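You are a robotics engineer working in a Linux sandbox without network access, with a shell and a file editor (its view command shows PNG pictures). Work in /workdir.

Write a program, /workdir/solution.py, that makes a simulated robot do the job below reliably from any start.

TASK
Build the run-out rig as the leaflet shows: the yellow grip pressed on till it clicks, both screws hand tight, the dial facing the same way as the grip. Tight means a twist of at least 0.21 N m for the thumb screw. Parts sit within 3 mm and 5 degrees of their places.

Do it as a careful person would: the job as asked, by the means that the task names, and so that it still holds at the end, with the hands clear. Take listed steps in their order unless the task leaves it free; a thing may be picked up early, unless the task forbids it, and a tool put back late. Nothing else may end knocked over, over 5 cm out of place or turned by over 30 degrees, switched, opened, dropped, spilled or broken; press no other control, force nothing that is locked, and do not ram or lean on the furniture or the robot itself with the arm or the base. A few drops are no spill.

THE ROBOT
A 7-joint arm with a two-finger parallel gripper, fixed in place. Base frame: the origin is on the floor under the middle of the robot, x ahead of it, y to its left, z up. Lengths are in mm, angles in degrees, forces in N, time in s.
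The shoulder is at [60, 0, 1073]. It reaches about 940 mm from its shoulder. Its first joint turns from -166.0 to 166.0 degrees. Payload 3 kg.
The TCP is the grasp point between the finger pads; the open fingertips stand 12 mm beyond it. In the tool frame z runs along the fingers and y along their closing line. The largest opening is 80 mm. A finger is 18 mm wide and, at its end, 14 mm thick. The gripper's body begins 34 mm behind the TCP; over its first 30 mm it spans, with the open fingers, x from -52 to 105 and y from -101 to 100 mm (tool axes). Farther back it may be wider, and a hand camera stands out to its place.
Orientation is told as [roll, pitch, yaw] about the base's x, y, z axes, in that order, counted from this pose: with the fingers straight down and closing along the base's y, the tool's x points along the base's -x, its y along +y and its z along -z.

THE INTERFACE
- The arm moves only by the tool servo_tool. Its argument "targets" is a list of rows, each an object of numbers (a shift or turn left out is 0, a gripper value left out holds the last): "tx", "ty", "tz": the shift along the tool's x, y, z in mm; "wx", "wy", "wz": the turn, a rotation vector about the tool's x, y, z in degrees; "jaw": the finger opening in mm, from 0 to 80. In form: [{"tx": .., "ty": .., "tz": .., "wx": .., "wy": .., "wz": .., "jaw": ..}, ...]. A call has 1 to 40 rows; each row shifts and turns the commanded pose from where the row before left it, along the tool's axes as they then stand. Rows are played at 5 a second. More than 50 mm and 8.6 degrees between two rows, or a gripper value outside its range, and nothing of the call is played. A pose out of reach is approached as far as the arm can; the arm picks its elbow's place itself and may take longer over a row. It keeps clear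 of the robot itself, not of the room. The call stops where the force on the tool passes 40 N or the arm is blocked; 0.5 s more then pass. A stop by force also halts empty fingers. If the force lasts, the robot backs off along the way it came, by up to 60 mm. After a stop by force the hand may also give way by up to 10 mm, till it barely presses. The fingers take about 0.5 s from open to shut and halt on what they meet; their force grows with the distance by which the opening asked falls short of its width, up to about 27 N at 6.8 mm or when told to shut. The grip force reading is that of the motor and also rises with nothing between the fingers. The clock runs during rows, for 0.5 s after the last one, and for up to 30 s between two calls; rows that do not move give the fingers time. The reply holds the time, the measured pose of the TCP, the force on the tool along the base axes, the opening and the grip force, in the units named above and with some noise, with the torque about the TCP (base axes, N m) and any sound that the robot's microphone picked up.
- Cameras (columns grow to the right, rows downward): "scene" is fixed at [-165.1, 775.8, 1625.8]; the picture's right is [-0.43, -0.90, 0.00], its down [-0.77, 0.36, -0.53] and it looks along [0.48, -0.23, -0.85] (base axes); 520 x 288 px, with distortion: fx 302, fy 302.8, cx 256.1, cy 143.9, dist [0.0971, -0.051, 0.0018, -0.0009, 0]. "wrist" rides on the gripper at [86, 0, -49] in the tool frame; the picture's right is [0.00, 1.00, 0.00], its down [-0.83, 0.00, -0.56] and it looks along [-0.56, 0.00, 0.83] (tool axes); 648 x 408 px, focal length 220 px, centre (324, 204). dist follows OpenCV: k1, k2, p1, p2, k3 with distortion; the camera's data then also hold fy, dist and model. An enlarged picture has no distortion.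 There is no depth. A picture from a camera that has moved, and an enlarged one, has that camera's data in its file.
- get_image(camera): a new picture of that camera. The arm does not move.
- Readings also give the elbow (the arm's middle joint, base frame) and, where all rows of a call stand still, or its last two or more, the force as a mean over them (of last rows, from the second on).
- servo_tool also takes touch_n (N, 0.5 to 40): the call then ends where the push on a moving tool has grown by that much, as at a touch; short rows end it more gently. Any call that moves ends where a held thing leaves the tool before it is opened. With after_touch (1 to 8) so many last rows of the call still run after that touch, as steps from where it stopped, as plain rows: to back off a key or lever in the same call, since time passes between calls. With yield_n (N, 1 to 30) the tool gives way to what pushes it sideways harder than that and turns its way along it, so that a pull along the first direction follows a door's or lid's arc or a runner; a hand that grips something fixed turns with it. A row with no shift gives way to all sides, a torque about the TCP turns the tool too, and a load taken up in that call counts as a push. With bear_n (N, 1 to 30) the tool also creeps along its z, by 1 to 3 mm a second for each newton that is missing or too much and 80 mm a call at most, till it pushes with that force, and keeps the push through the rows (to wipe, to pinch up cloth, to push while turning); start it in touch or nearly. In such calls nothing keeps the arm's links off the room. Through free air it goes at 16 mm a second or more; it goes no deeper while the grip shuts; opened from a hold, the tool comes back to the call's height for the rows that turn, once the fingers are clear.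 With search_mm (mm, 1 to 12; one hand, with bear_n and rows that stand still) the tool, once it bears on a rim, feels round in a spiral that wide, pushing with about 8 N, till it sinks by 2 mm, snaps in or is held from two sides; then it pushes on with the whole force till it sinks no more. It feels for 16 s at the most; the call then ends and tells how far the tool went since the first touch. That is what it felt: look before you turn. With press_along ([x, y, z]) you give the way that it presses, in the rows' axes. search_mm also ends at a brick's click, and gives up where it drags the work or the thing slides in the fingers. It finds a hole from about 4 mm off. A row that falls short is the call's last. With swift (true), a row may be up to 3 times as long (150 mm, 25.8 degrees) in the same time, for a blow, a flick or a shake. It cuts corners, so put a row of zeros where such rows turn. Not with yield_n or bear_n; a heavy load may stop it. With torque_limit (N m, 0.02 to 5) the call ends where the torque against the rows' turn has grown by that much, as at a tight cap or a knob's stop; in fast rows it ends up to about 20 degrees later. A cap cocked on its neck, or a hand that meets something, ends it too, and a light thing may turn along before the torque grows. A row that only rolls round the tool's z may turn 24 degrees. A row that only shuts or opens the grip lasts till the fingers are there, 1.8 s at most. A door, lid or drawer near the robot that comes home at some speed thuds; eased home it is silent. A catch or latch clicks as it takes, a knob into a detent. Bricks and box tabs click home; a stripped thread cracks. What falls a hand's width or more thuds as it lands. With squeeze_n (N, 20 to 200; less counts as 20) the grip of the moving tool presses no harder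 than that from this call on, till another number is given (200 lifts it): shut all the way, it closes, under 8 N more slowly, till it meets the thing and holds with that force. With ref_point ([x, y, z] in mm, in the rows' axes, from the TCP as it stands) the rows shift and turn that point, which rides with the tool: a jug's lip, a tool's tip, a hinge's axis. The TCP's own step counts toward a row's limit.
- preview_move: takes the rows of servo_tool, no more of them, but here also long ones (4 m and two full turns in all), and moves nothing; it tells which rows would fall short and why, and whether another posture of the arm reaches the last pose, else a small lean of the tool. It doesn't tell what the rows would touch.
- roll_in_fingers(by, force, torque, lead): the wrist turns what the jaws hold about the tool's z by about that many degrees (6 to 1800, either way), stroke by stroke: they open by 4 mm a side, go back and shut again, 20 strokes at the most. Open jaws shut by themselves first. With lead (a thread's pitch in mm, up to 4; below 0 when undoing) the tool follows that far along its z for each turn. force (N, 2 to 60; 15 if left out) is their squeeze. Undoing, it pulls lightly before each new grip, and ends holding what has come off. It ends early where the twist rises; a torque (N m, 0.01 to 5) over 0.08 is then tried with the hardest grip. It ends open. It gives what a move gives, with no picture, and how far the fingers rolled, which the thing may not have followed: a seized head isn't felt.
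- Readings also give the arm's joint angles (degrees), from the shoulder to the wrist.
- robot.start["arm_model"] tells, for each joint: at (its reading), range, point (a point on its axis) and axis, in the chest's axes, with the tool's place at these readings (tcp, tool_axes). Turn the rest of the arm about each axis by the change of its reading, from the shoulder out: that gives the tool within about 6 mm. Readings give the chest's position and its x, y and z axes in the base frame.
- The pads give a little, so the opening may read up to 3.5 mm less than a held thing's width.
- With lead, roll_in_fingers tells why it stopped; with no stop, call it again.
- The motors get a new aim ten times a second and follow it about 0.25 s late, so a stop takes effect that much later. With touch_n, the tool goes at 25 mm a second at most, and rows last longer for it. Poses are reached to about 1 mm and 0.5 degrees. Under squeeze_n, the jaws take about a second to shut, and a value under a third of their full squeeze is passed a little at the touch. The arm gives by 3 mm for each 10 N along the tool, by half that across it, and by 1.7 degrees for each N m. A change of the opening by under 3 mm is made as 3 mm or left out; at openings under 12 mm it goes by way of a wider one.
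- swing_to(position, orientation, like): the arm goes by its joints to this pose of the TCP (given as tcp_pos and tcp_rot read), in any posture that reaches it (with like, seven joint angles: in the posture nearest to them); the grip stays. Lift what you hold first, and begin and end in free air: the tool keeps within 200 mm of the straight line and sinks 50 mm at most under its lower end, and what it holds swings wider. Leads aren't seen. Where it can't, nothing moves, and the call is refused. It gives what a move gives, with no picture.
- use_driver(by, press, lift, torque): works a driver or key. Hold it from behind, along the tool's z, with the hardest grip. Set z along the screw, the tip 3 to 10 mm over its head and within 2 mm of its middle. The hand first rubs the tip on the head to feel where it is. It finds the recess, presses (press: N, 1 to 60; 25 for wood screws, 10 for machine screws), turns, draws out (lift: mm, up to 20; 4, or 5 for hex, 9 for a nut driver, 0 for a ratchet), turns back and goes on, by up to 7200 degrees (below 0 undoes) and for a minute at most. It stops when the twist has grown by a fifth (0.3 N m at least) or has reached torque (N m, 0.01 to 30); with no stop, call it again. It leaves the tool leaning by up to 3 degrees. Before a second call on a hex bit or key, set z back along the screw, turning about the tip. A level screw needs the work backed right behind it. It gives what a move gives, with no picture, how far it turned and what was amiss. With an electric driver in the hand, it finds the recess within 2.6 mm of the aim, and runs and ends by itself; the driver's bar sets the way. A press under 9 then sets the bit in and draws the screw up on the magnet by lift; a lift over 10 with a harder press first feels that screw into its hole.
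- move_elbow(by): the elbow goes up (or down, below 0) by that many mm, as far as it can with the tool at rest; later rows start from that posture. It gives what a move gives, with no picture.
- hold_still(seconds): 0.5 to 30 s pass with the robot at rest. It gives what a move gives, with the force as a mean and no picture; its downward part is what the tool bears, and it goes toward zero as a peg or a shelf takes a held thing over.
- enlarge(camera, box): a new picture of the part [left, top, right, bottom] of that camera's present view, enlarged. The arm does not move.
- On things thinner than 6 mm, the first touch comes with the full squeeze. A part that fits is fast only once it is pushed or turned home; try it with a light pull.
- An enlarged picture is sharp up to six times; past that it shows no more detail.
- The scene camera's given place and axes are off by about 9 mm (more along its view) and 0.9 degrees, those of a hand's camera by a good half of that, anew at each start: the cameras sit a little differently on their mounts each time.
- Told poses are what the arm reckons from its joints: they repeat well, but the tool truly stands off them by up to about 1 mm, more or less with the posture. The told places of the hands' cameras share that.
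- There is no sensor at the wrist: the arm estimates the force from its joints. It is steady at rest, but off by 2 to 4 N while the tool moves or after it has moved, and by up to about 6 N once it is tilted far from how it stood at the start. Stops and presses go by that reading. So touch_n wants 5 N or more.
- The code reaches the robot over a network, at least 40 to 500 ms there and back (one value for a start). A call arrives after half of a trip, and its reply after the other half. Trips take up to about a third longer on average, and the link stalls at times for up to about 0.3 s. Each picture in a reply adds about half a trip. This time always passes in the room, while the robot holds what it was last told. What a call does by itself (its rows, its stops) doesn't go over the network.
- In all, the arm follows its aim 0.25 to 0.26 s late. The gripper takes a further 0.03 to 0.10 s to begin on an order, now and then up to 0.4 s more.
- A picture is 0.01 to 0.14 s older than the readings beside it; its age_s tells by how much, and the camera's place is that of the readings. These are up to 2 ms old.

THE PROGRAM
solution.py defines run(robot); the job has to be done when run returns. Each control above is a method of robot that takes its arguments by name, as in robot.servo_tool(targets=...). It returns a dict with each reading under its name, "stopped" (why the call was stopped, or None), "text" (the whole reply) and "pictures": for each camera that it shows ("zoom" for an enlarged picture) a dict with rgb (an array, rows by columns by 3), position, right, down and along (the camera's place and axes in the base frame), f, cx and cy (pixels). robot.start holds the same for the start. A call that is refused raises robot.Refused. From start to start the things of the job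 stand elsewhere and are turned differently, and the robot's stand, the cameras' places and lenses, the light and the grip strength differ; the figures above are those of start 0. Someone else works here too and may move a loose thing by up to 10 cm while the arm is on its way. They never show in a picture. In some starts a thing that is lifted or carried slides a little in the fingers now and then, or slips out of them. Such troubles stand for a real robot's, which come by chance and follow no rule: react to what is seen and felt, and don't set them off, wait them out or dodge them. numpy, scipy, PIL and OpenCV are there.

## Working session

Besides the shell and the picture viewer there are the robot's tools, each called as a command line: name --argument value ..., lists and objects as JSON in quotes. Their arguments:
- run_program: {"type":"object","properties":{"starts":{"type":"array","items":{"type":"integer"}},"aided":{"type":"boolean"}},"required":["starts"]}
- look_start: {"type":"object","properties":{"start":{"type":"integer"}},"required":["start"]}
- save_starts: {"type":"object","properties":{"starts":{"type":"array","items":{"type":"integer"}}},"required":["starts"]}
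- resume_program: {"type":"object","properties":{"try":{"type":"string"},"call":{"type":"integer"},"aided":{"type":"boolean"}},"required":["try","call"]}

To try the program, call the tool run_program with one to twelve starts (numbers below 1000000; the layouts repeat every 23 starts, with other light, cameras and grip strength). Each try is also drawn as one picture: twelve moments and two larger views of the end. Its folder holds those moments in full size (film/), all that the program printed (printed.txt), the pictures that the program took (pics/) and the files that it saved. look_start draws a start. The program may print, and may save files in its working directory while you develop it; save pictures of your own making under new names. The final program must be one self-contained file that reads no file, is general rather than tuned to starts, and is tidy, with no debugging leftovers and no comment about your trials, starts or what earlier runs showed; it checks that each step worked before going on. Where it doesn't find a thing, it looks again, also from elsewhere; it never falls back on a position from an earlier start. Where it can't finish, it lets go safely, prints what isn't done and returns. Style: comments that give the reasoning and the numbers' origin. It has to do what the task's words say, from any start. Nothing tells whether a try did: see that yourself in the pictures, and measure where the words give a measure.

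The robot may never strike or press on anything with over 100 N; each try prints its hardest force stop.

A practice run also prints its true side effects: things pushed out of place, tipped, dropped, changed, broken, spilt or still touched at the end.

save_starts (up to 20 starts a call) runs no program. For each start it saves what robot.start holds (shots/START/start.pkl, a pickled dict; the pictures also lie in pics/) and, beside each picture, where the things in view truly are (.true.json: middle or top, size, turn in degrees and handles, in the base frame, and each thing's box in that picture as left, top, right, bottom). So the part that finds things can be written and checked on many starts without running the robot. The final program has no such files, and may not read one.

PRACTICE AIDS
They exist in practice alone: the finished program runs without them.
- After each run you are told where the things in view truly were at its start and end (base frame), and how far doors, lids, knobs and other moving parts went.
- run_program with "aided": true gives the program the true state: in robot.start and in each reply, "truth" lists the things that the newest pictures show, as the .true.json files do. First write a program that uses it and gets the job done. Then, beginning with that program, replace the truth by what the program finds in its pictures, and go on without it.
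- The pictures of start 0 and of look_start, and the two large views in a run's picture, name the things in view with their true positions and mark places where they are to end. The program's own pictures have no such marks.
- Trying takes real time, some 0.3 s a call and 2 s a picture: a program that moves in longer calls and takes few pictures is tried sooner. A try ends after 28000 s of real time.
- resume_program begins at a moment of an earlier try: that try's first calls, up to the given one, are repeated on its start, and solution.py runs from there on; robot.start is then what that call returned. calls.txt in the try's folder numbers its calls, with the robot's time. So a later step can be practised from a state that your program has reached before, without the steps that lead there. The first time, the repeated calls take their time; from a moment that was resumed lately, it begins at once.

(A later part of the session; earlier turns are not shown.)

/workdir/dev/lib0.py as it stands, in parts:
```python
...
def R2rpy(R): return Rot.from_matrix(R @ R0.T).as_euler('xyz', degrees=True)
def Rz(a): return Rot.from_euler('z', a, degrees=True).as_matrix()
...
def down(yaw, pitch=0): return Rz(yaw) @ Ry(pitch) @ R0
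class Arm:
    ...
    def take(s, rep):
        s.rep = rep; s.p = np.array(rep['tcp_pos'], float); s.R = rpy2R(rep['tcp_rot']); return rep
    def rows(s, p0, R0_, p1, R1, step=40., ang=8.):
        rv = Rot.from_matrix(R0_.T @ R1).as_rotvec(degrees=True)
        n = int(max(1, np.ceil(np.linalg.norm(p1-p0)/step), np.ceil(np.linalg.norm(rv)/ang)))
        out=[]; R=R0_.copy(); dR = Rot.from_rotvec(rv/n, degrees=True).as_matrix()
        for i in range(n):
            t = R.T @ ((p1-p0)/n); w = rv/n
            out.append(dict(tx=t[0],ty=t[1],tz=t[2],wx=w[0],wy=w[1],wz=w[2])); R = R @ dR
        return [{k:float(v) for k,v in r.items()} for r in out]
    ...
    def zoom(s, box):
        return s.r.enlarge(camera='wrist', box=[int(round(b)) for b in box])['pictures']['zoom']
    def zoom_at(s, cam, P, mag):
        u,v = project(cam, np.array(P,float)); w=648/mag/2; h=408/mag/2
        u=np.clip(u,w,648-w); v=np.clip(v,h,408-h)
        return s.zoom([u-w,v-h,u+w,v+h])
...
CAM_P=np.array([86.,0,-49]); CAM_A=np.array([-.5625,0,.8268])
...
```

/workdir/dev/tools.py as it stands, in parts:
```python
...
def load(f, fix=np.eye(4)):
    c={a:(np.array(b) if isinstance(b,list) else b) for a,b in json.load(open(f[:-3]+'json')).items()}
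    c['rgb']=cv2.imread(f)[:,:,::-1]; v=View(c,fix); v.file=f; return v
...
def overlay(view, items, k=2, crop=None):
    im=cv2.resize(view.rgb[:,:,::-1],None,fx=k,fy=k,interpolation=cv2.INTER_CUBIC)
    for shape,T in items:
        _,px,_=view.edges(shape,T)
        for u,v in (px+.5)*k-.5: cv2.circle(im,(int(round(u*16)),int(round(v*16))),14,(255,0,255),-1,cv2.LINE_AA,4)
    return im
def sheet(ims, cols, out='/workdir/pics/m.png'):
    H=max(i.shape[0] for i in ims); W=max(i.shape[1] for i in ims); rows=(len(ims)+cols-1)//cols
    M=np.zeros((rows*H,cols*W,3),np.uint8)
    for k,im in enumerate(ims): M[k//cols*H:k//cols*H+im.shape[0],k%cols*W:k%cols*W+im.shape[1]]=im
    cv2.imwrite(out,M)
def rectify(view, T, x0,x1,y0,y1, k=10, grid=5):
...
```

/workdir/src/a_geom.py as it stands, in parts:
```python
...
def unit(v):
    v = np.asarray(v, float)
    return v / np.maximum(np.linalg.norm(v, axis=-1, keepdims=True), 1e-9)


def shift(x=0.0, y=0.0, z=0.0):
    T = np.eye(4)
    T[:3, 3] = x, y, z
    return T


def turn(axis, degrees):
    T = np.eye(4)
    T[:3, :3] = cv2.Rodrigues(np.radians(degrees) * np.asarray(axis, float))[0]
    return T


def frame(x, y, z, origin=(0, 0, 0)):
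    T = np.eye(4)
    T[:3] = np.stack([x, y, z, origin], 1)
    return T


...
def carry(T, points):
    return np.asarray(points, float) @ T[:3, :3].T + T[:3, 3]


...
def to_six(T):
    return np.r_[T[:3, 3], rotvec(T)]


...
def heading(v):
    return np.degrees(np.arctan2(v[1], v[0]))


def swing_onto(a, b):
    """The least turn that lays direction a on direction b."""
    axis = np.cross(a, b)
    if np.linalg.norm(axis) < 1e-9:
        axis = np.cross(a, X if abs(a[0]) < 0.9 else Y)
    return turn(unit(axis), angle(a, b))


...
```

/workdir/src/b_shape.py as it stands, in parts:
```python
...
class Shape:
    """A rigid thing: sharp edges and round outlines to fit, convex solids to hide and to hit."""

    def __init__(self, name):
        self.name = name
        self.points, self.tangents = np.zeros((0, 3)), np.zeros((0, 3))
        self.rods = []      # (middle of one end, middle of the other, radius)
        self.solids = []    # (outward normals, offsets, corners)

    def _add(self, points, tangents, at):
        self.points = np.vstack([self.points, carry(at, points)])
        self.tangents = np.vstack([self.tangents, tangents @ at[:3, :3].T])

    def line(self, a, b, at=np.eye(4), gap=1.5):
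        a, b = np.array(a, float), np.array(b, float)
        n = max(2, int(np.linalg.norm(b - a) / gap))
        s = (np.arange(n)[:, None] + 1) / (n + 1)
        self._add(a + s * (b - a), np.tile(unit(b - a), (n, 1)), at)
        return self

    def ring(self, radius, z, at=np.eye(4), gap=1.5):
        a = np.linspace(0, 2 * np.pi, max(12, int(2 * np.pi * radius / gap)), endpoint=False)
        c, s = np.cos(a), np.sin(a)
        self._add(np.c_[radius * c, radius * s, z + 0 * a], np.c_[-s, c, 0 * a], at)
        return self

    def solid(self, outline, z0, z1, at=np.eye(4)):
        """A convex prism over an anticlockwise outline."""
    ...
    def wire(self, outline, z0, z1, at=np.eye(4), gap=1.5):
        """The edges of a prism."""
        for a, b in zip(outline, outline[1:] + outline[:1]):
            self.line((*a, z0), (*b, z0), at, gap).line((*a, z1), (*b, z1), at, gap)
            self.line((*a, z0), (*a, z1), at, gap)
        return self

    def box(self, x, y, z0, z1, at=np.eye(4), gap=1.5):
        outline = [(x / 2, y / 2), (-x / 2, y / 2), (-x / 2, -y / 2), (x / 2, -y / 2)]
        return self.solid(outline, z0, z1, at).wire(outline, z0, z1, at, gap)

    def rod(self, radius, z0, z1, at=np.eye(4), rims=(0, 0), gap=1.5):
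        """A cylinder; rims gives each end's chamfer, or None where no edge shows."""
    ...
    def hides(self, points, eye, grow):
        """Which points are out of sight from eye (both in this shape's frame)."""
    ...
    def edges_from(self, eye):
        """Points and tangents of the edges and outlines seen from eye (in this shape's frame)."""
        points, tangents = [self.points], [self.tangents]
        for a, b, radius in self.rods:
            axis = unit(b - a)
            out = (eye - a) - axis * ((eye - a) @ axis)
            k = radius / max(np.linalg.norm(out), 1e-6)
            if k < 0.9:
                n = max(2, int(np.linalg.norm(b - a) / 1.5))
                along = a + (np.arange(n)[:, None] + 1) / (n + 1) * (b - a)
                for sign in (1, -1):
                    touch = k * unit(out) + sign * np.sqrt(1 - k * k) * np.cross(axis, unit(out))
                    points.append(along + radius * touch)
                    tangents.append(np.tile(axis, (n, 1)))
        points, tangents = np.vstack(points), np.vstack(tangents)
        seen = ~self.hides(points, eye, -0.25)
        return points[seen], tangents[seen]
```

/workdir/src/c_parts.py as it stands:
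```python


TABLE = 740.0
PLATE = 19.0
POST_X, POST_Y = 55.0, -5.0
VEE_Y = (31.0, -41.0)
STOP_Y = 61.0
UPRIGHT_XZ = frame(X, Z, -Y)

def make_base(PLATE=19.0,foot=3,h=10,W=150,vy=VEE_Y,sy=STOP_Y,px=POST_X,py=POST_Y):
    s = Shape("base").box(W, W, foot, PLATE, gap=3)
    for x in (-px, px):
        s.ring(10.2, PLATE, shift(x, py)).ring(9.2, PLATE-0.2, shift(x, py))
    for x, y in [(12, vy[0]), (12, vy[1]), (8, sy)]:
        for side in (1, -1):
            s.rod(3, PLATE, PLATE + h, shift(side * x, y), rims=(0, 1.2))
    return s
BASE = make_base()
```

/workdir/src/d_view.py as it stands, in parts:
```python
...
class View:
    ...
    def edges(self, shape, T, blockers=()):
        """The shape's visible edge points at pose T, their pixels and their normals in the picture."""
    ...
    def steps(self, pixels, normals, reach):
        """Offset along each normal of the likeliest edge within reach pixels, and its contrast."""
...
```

View /workdir/pics/m.png

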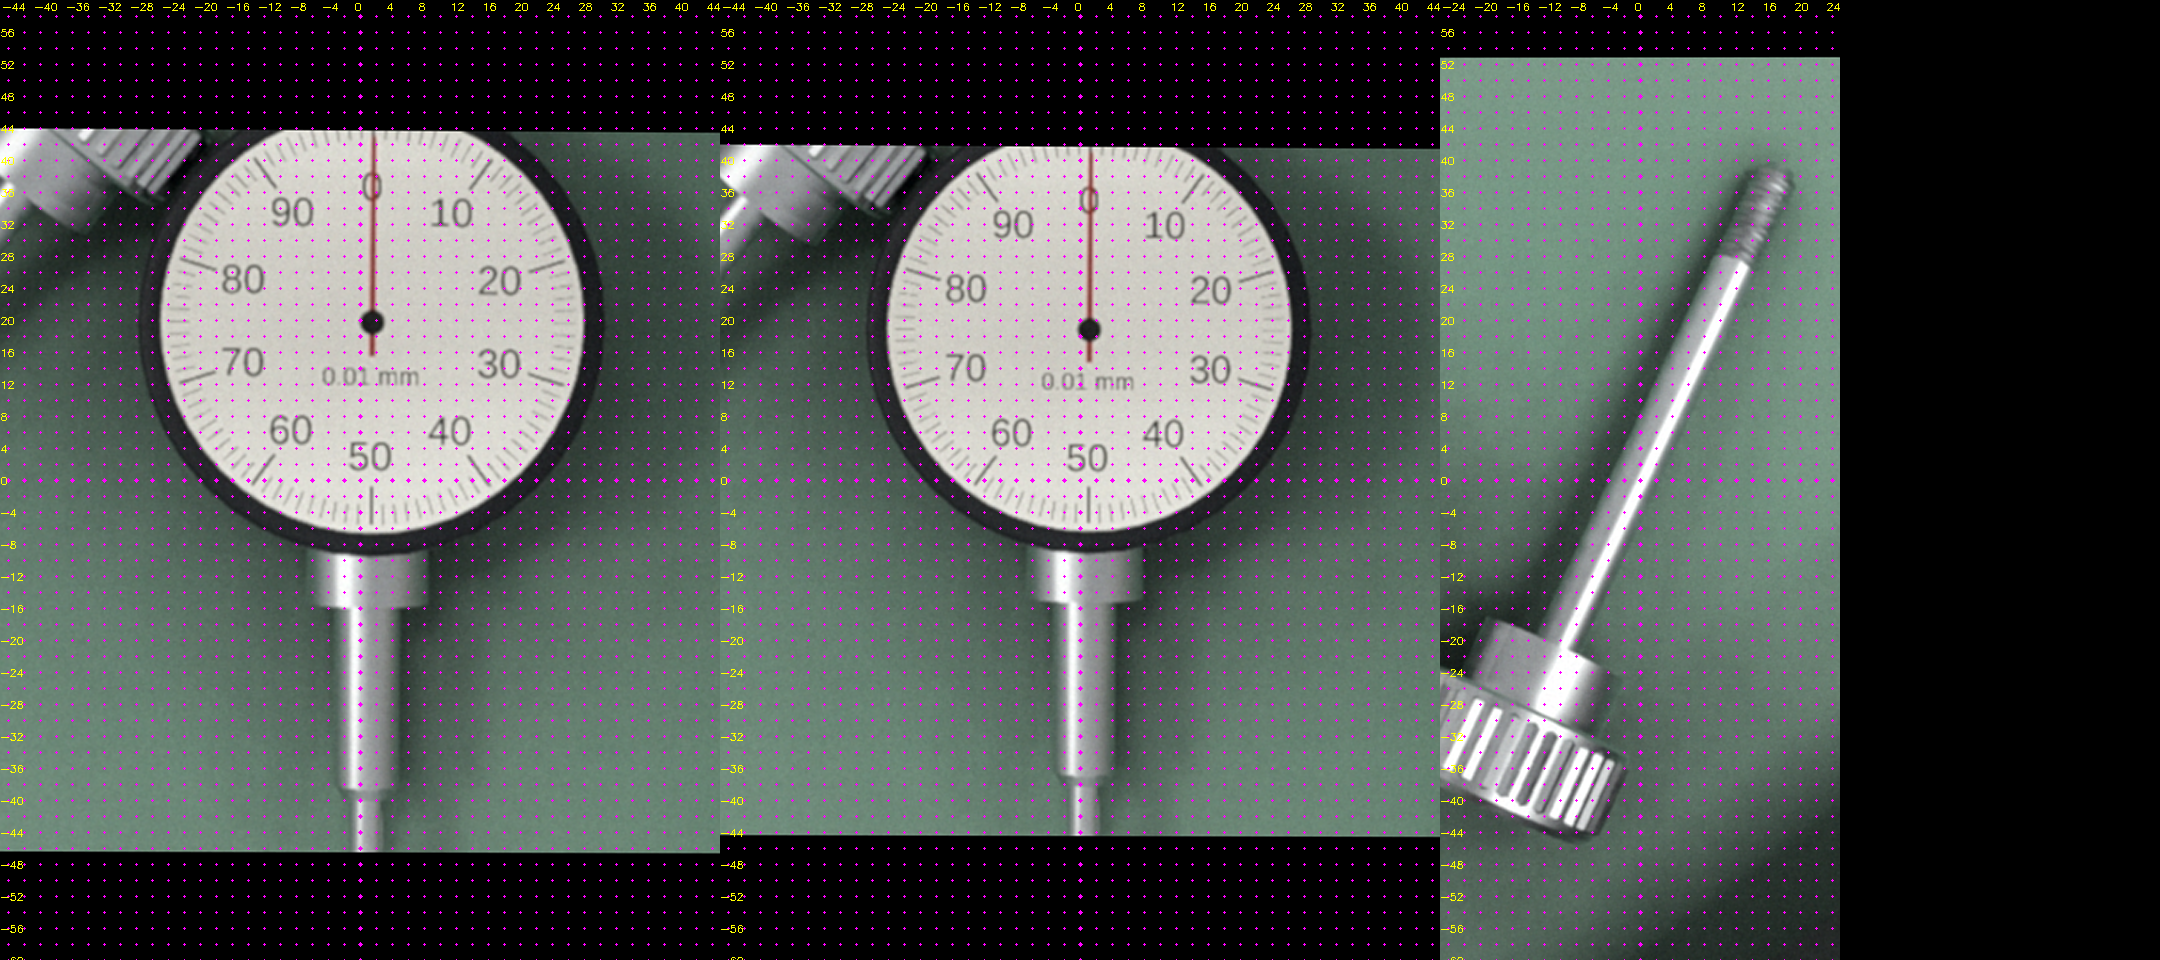

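View /workdir/pics/m2.png

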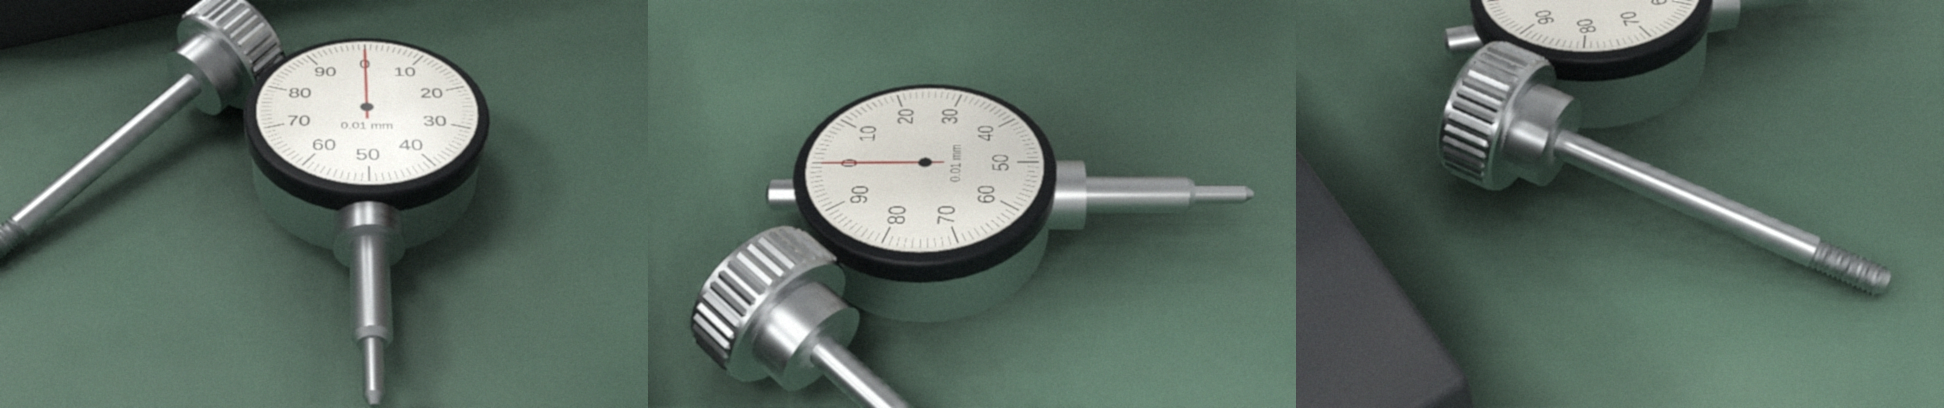

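```bash
cd /workdir; python3 - <<'EOF'
import re
s=open('src/b_shape.py').read()
s=s.replace('''    def __init__(self, name):
        self.name = name
        self.points, self.tangents = np.zeros((0, 3)), np.zeros((0, 3))
''','''    def __init__(self, name):
        self.name = name
        self.points, self.tangents = np.zeros((0, 3)), np.zeros((0, 3))
        self.bulges = np.zeros((0, 3))      # from a rounded edge's core line out to its crest
''')
s=s.replace('''    def _add(self, points, tangents, at):
        self.points = np.vstack([self.points, carry(at, points)])
        self.tangents = np.vstack([self.tangents, tangents @ at[:3, :3].T])

    def line(self, a, b, at=np.eye(4), gap=1.5):
        a, b = np.array(a, float), np.array(b, float)
        n = max(2, int(np.linalg.norm(b - a) / gap))
        s = (np.arange(n)[:, None] + 1) / (n + 1)
        self._add(a + s * (b - a), np.tile(unit(b - a), (n, 1)), at)
        return self
''','''    def _add(self, points, tangents, at, bulge=(0, 0, 0)):
        self.points = np.vstack([self.points, carry(at, points)])
        self.tangents = np.vstack([self.tangents, tangents @ at[:3, :3].T])
        self.bulges = np.vstack([self.bulges, np.tile(at[:3, :3] @ bulge, (len(points), 1))])

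    def line(self, a, b, at=np.eye(4), gap=1.5, bulge=(0, 0, 0)):
        a, b = np.array(a, float), np.array(b, float)
        n = max(2, int(np.linalg.norm(b - a) / gap))
        s = (np.arange(n)[:, None] + 1) / (n + 1)
        self._add(a + s * (b - a), np.tile(unit(b - a), (n, 1)), at, bulge)
        return self
''')
s=s.replace('''    def box(self, x, y, z0, z1, at=np.eye(4), gap=1.5):
        outline = [(x / 2, y / 2), (-x / 2, y / 2), (-x / 2, -y / 2), (x / 2, -y / 2)]
        return self.solid(outline, z0, z1, at).wire(outline, z0, z1, at, gap)
''','''    def block(self, xs, ys, zs, at=np.eye(4)):
        """A box that hides and collides but has no edges to fit."""
        (x0, x1), (y0, y1) = sorted(xs), sorted(ys)
        return self.solid([(x1, y1), (x0, y1), (x0, y0), (x1, y0)], *zs, at)

    def box(self, x, y, z0, z1, rounding, gap=1.5):
        """A box about the z axis, with rounded edges."""
        core = np.array([x, y, z1 - z0]) / 2 - rounding
        for k in range(3):
            for signs in itertools.product((1, -1), repeat=2):
                out, along = np.insert(signs, k, 0), np.eye(3)[k]
                self.line((out - along) * core, (out + along) * core, shift(z=(z0 + z1) / 2), gap,
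                          rounding * unit(out))
        return self.block((-x / 2, x / 2), (-y / 2, y / 2), (z0, z1))
''')
s=s.replace('''        points, tangents = [self.points], [self.tangents]
''','''        # A rounded edge shows at its crest, unless it forms the outline: then at its side.
        rounding = np.linalg.norm(self.bulges, axis=1, keepdims=True)
        side = unit(np.cross(self.tangents, eye - self.points))
        lean = (side * unit(self.bulges)).sum(1, keepdims=True)
        shown = np.where(np.abs(lean) > 0.7, rounding * side * np.sign(lean), self.bulges)
        points, tangents = [self.points + shown], [self.tangents]
''')
s=s.replace('''        seen = ~self.hides(points, eye, -0.25)
''','''        seen = ~self.hides(points, eye, -0.25 - 0.3 * rounding.max(initial=0))
''')
open('src/b_shape.py','w').write(s)
EOF
cat > /tmp/t5.py <<'EOF'
exec(open('/workdir/dev/tools.py').read())
fix,T,V=pickle.load(open('/tmp/V3.pkl','rb'))
def tune(make,P,T,vs,doubt,steps=(0.8,0.4,0.2,0.1),free=None):
    # coordinate search on summed edge contrast
    def score(P,T):
        s=make(**P); r=fit(s,T,vs,doubt,reach=0.8); tot=0;n=0
        for v in vs:
            pts,px,nr=v.edges(s,r.pose); o,c=v.steps(px,nr,4); sc=v.f/np.linalg.norm(pts-v.eye,axis=1)
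            tot+=(np.clip(c/0.03,0,1)*np.exp(-(o/sc/0.3)**2)).sum(); n+=len(o)
        return tot/n,r.pose
    T=fit(make(**P),T,vs,doubt,reach=3).pose
    best,T=score(P,T)
    for st in steps:
        for k in (free or P):
            for sg in (1,-1):
                while True:
                    Q=dict(P); Q[k]=round(P[k]+sg*st,2); sc,T2=score(Q,T)
                    if sc>best+1e-4: best,P,T=sc,Q,T2
                    else: break
    print(P,round(best,3),to_six(T)); return make(**P),T
def base(top,foot,rd,cone,ro,ri,zi):
    s = Shape("base").box(150,150, foot, top, rd, gap=3)
    for x in (-55, 55): s.ring(ro, top, shift(x, -5)).ring(ri, top-0.3, shift(x, -5))
    for x, y in [(12, 31), (12, -41), (8, 61)]:
        for side in (1, -1):
            at=shift(side*x,y); s.rod(3, top, 29-cone, at, rims=(0, 0)).ring(zi,29,at)
    return s
tune(base,dict(top=20,foot=2,rd=1,cone=1.5,ro=10.2,ri=9.2,zi=1.8),T,V['base'][:4]+V['base'][6:]+V['pins']+V['hole'],[3,3,3,.1,.1,3],steps=(.4,.15))
def screw(a,b,rn,rs,ch,rh): return Shape('s').rod(rs,0,a,rims=(0.5,0)).rod(rn,a,b).rod(rh,b,90,rims=(ch,ch))
d=np.array([np.cos(np.radians(-127+66)),np.sin(np.radians(-127+66)),0]); ax=unit(-d+[0,0,.14])
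s,Ts=tune(screw,dict(a=68,b=77,rn=9,rs=2.9,ch=1,rh=14),shift(*(np.array([625,-279,749])-45*ax))@swing_onto(Z,ax),V['screw']+V['dial'][1:],[3,3,1,1,1,3])
print('screw axis',Ts[:3,2])
F=frame(X,Z,-Y)
def dial(c,front,back,bez,rb,rf,col,rc,stem,rp,cap,rk):
    at=shift(z=c)@F
    return Shape('d').rod(rp,0,stem,rims=(.8,None)).rod(4,stem,col,rims=(.8,0)).rod(rc,col,c-25,rims=(0,None)).rod(rk,c+25,cap,rims=(None,.5)).rod(28,bez,front,at,rims=(0,None)).ring(rf,front,at).rod(rb,-back,bez,at,rims=(0,None))
a=np.radians(69); up=np.array([-np.sin(a),np.cos(a),0])
s2,Td=tune(dial,dict(c=71,front=9.5,back=9.5,bez=5,rb=26.5,rf=25.3,col=35,rc=7.5,stem=13,rp=2,cap=106,rk=3.5),frame(np.cross(-Z,up),-Z,up,np.array([663,-232,749.5])-53*up),V['dial']+V['screw'][1:],[3,3,1,.3,.3,3])
sheet([overlay(v,[(s,Ts),(s2,Td)],1.45) for v in V['dial'][1:]],2)
def vee(n,t): 
    return Shape('vee').wire([(-20,0),(20,0),(20,33),(t,33),(0,n),(-t,33),(-20,33)],-11,11,F).solid([(0,0),(20,0),(20,33),(t,33),(0,n)],-11,11,F).solid([(-20,0),(0,0),(0,n),(-t,33),(-20,33)],-11,11,F)
def at(x,y,yaw): return shift(x,y,TABLE)@turn(Z,yaw)
D=[3,3,.5,.1,.1,3]
tune(vee,dict(n=18,t=15),at(386,-58,-37),V['vee'],D)
tune(lambda rd,x,y,z:Shape('s').box(x,y,0,z,rd),dict(rd=.8,x=30,y=16,z=38),at(649,323,-169),V['stop'],D,steps=(.3,.1))
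tune(lambda rd,a,b,c,d:Shape('s').box(140,26,0,12,rd,3).ring(a,12).ring(b,12,shift(55)).ring(b,12,shift(-55)).ring(c,11.5).ring(d,11.5,shift(55)).ring(d,11.5,shift(-55)),dict(rd=.8,a=8.2,b=7.2,c=7.3,d=6.3),at(390,-117,-6),V['bridge'],D,steps=(.3,.1))
for nm,h,c,xs in (('pblock',30,at(551,295,-102),[(-75,6.3),(-20,9.5),(30,9.5),(75,7.5)]),('dblock',42,at(537,-215,-90),[(-70,3.5),(-10,3.5),(65,4.5)])):
    r=fit(Shape('b').box(200,56,0,h,1,3),c,V[nm],D,3); print(nm,to_six(r.pose),r.support)
    cv2.imwrite(f'/tmp/{nm}.png',rectify(V[nm][0],r.pose@shift(z=h),-105,105,-32,32,6,5))
sheet([cv2.imread(f'/tmp/{n}.png') for n in('pblock','dblock')],1,'pics/m2.png')
EOF
sed -i 's/^BASE = make_base()//' src/c_parts.py; time python3 /tmp/t5.py
```

```text
{'top': 19.45, 'foot': 1.05, 'rd': 0.85, 'cone': 1.75, 'ro': 9.15, 'ri': 9.05, 'zi': 1.8} 0.493 [473.64  87.33 740.     0.11  -0.14   1.14]
{'a': 68.9, 'b': 77, 'rn': 9.4, 'rs': 2.9, 'ch': 1.4, 'rh': 14.6} 0.586 [ 646.76 -317.96  743.28  -71.92  -39.22   -0.62]
screw axis [-0.47  0.87  0.14]
{'c': 71.4, 'front': 10.2, 'back': 10.7, 'bez': 4.6, 'rb': 26.7, 'rf': 25.3, 'col': 34.8, 'rc': 7.5, 'stem': 13.6, 'rp': 2, 'cap': 105.6, 'rk': 4.3} 0.613 [ 712.37 -250.3   749.62  -77.97  -53.23   53.45]
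{'n': 17.8, 't': 14.9} 0.686 [385.99 -57.68 740.37  -0.01  -0.01 -37.42]
{'rd': 1.1, 'x': 30, 'y': 16, 'z': 38.2} 0.788 [ 648.19  322.95  739.56    0.04    0.09 -168.96]
{'rd': 0.8, 'a': 8.0, 'b': 7.1, 'c': 11.9, 'd': 6.3} 0.664 [ 389.98 -117.56  740.62   -0.94    0.14   -6.18]
pblock [ 549.62  295.4   740.79    0.02   -0.03 -101.55] 0.98654675
dblock [ 536.49 -214.81  739.86    0.     -0.    -90.35] 0.91050583
real	0m18.526s
user	0m18.346s
sys	0m0.312s
```

View /workdir/pics/m.png

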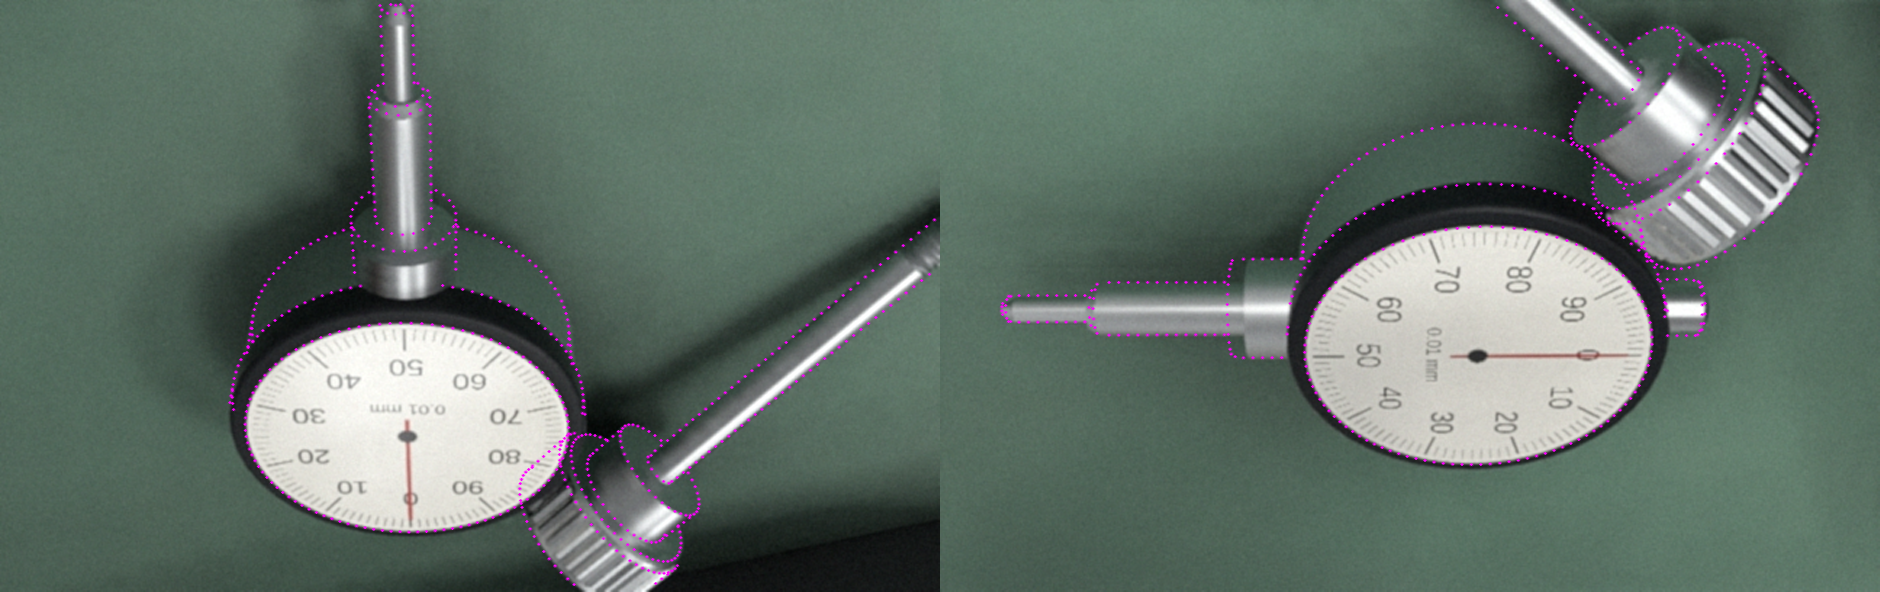

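View /workdir/pics/m2.png

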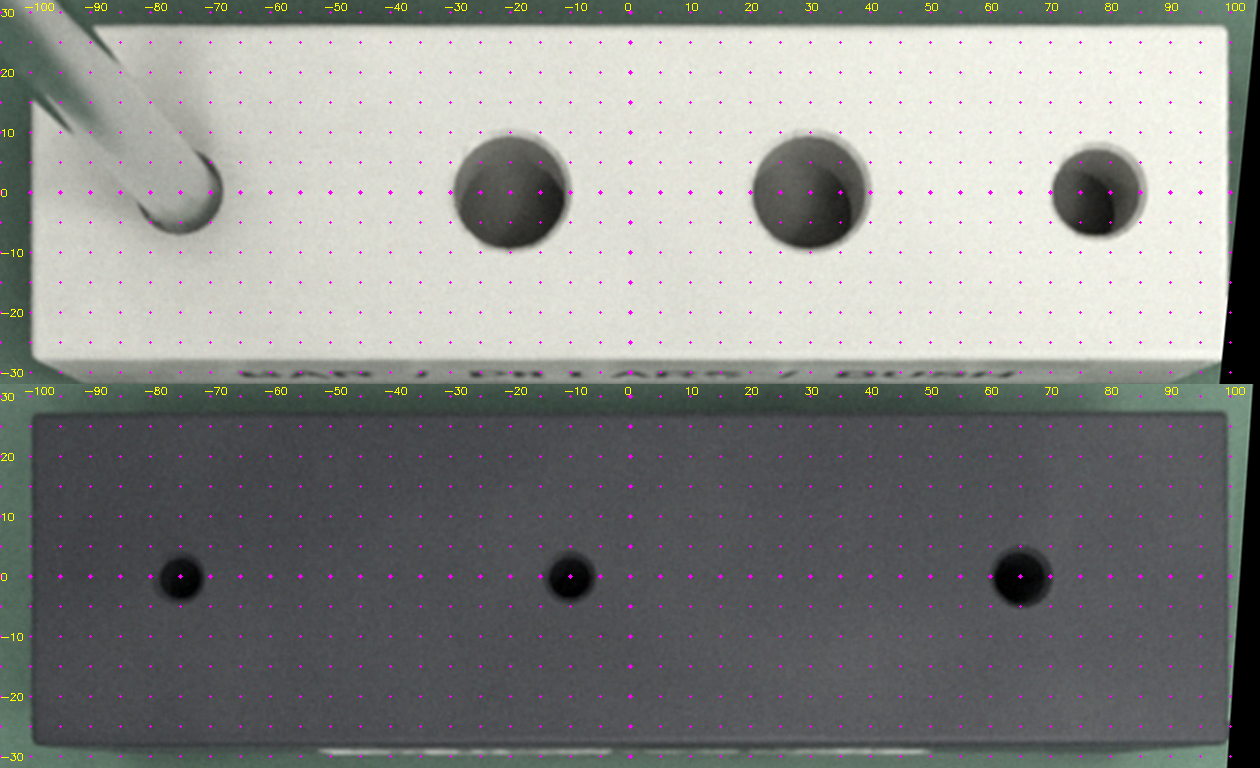

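```bash
cd /workdir
cat dev/lib0.py > solution.py; cat >> solution.py <<'EOF'
import time, json
def run(robot):
    a=Arm(robot); log=[]
    json.dump(robot.start['truth'],open('truth0.json','w'))
    def swing(p,R):
        try: a.take(robot.swing_to(position=[float(x) for x in p],orientation=[float(x) for x in R2rpy(R)])); return True
        except robot.Refused as e: print('refused',e); return False
    def note(n):
        log.append((n,a.p.tolist(),a.rep['tcp_rot'],a.rep['joint angles'])); json.dump(log,open('log.json','w'))
    sc=robot.start['pictures']['scene']; aim=sc['position']+sc['along']*(740-sc['position'][2])/sc['along'][2]
    c=np.degrees(np.arctan2(aim[1],aim[0]-60)); S=np.array([60,0,0.])
    for r,pitch,ks in ((400,16,(-36,0,36)),(610,8,(44,22,0,-22,-44))):
        for k in ks:
            R=down(c+k,pitch); cam=S+Rz(c+k)@np.array([r,0,1170.])
            if swing(cam-R@CAM_P,R): a.zoom([135,30,513,268]); note('s')
    b=[t for t in robot.start['truth'] if t['name']=='rig base'][0]; P=np.array(b['centre'])+[0,0,4.]
    z=np.degrees(np.arctan2(P[1],P[0]-60)); u=Rz(z)@np.array([1.,0,0])
    for yaw,pitch,off,h in ((0,0,90,270),(-90,0,0,175),(0,0,0,175),(90,0,0,175)):
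        R=down(z+yaw,pitch)
        if swing(P+[0,0,h]-u*off,R):
            cam=dict(position=a.p+a.R@CAM_P,along=a.R@CAM_A,right=a.R[:,1],down=a.R@np.array([-.8268,0,-.5625]),f=220.3,cx=324,cy=204)
            a.zoom_at(cam,P,np.linalg.norm(cam['position']-P)/125); note('c')
    e=[]
    for h in (70,50,42,38,30):
        t=P+[0,0,h]; R=down(z+90)
        if np.hypot(*(np.array([x for x in robot.start['truth'] if x['name']=='test bar'][0]['centre'])-P)[:2])<180: break
        a.take(robot.servo_tool(targets=a.rows(a.p,a.R,t+[0,0,30],R)))
        e.append(np.round(a.p-t-[0,0,30],1).tolist()+np.round(Rot.from_matrix(a.R@R.T).as_rotvec(degrees=True),1).tolist())
    print(e)
EOF
```

```text
(no output)
```

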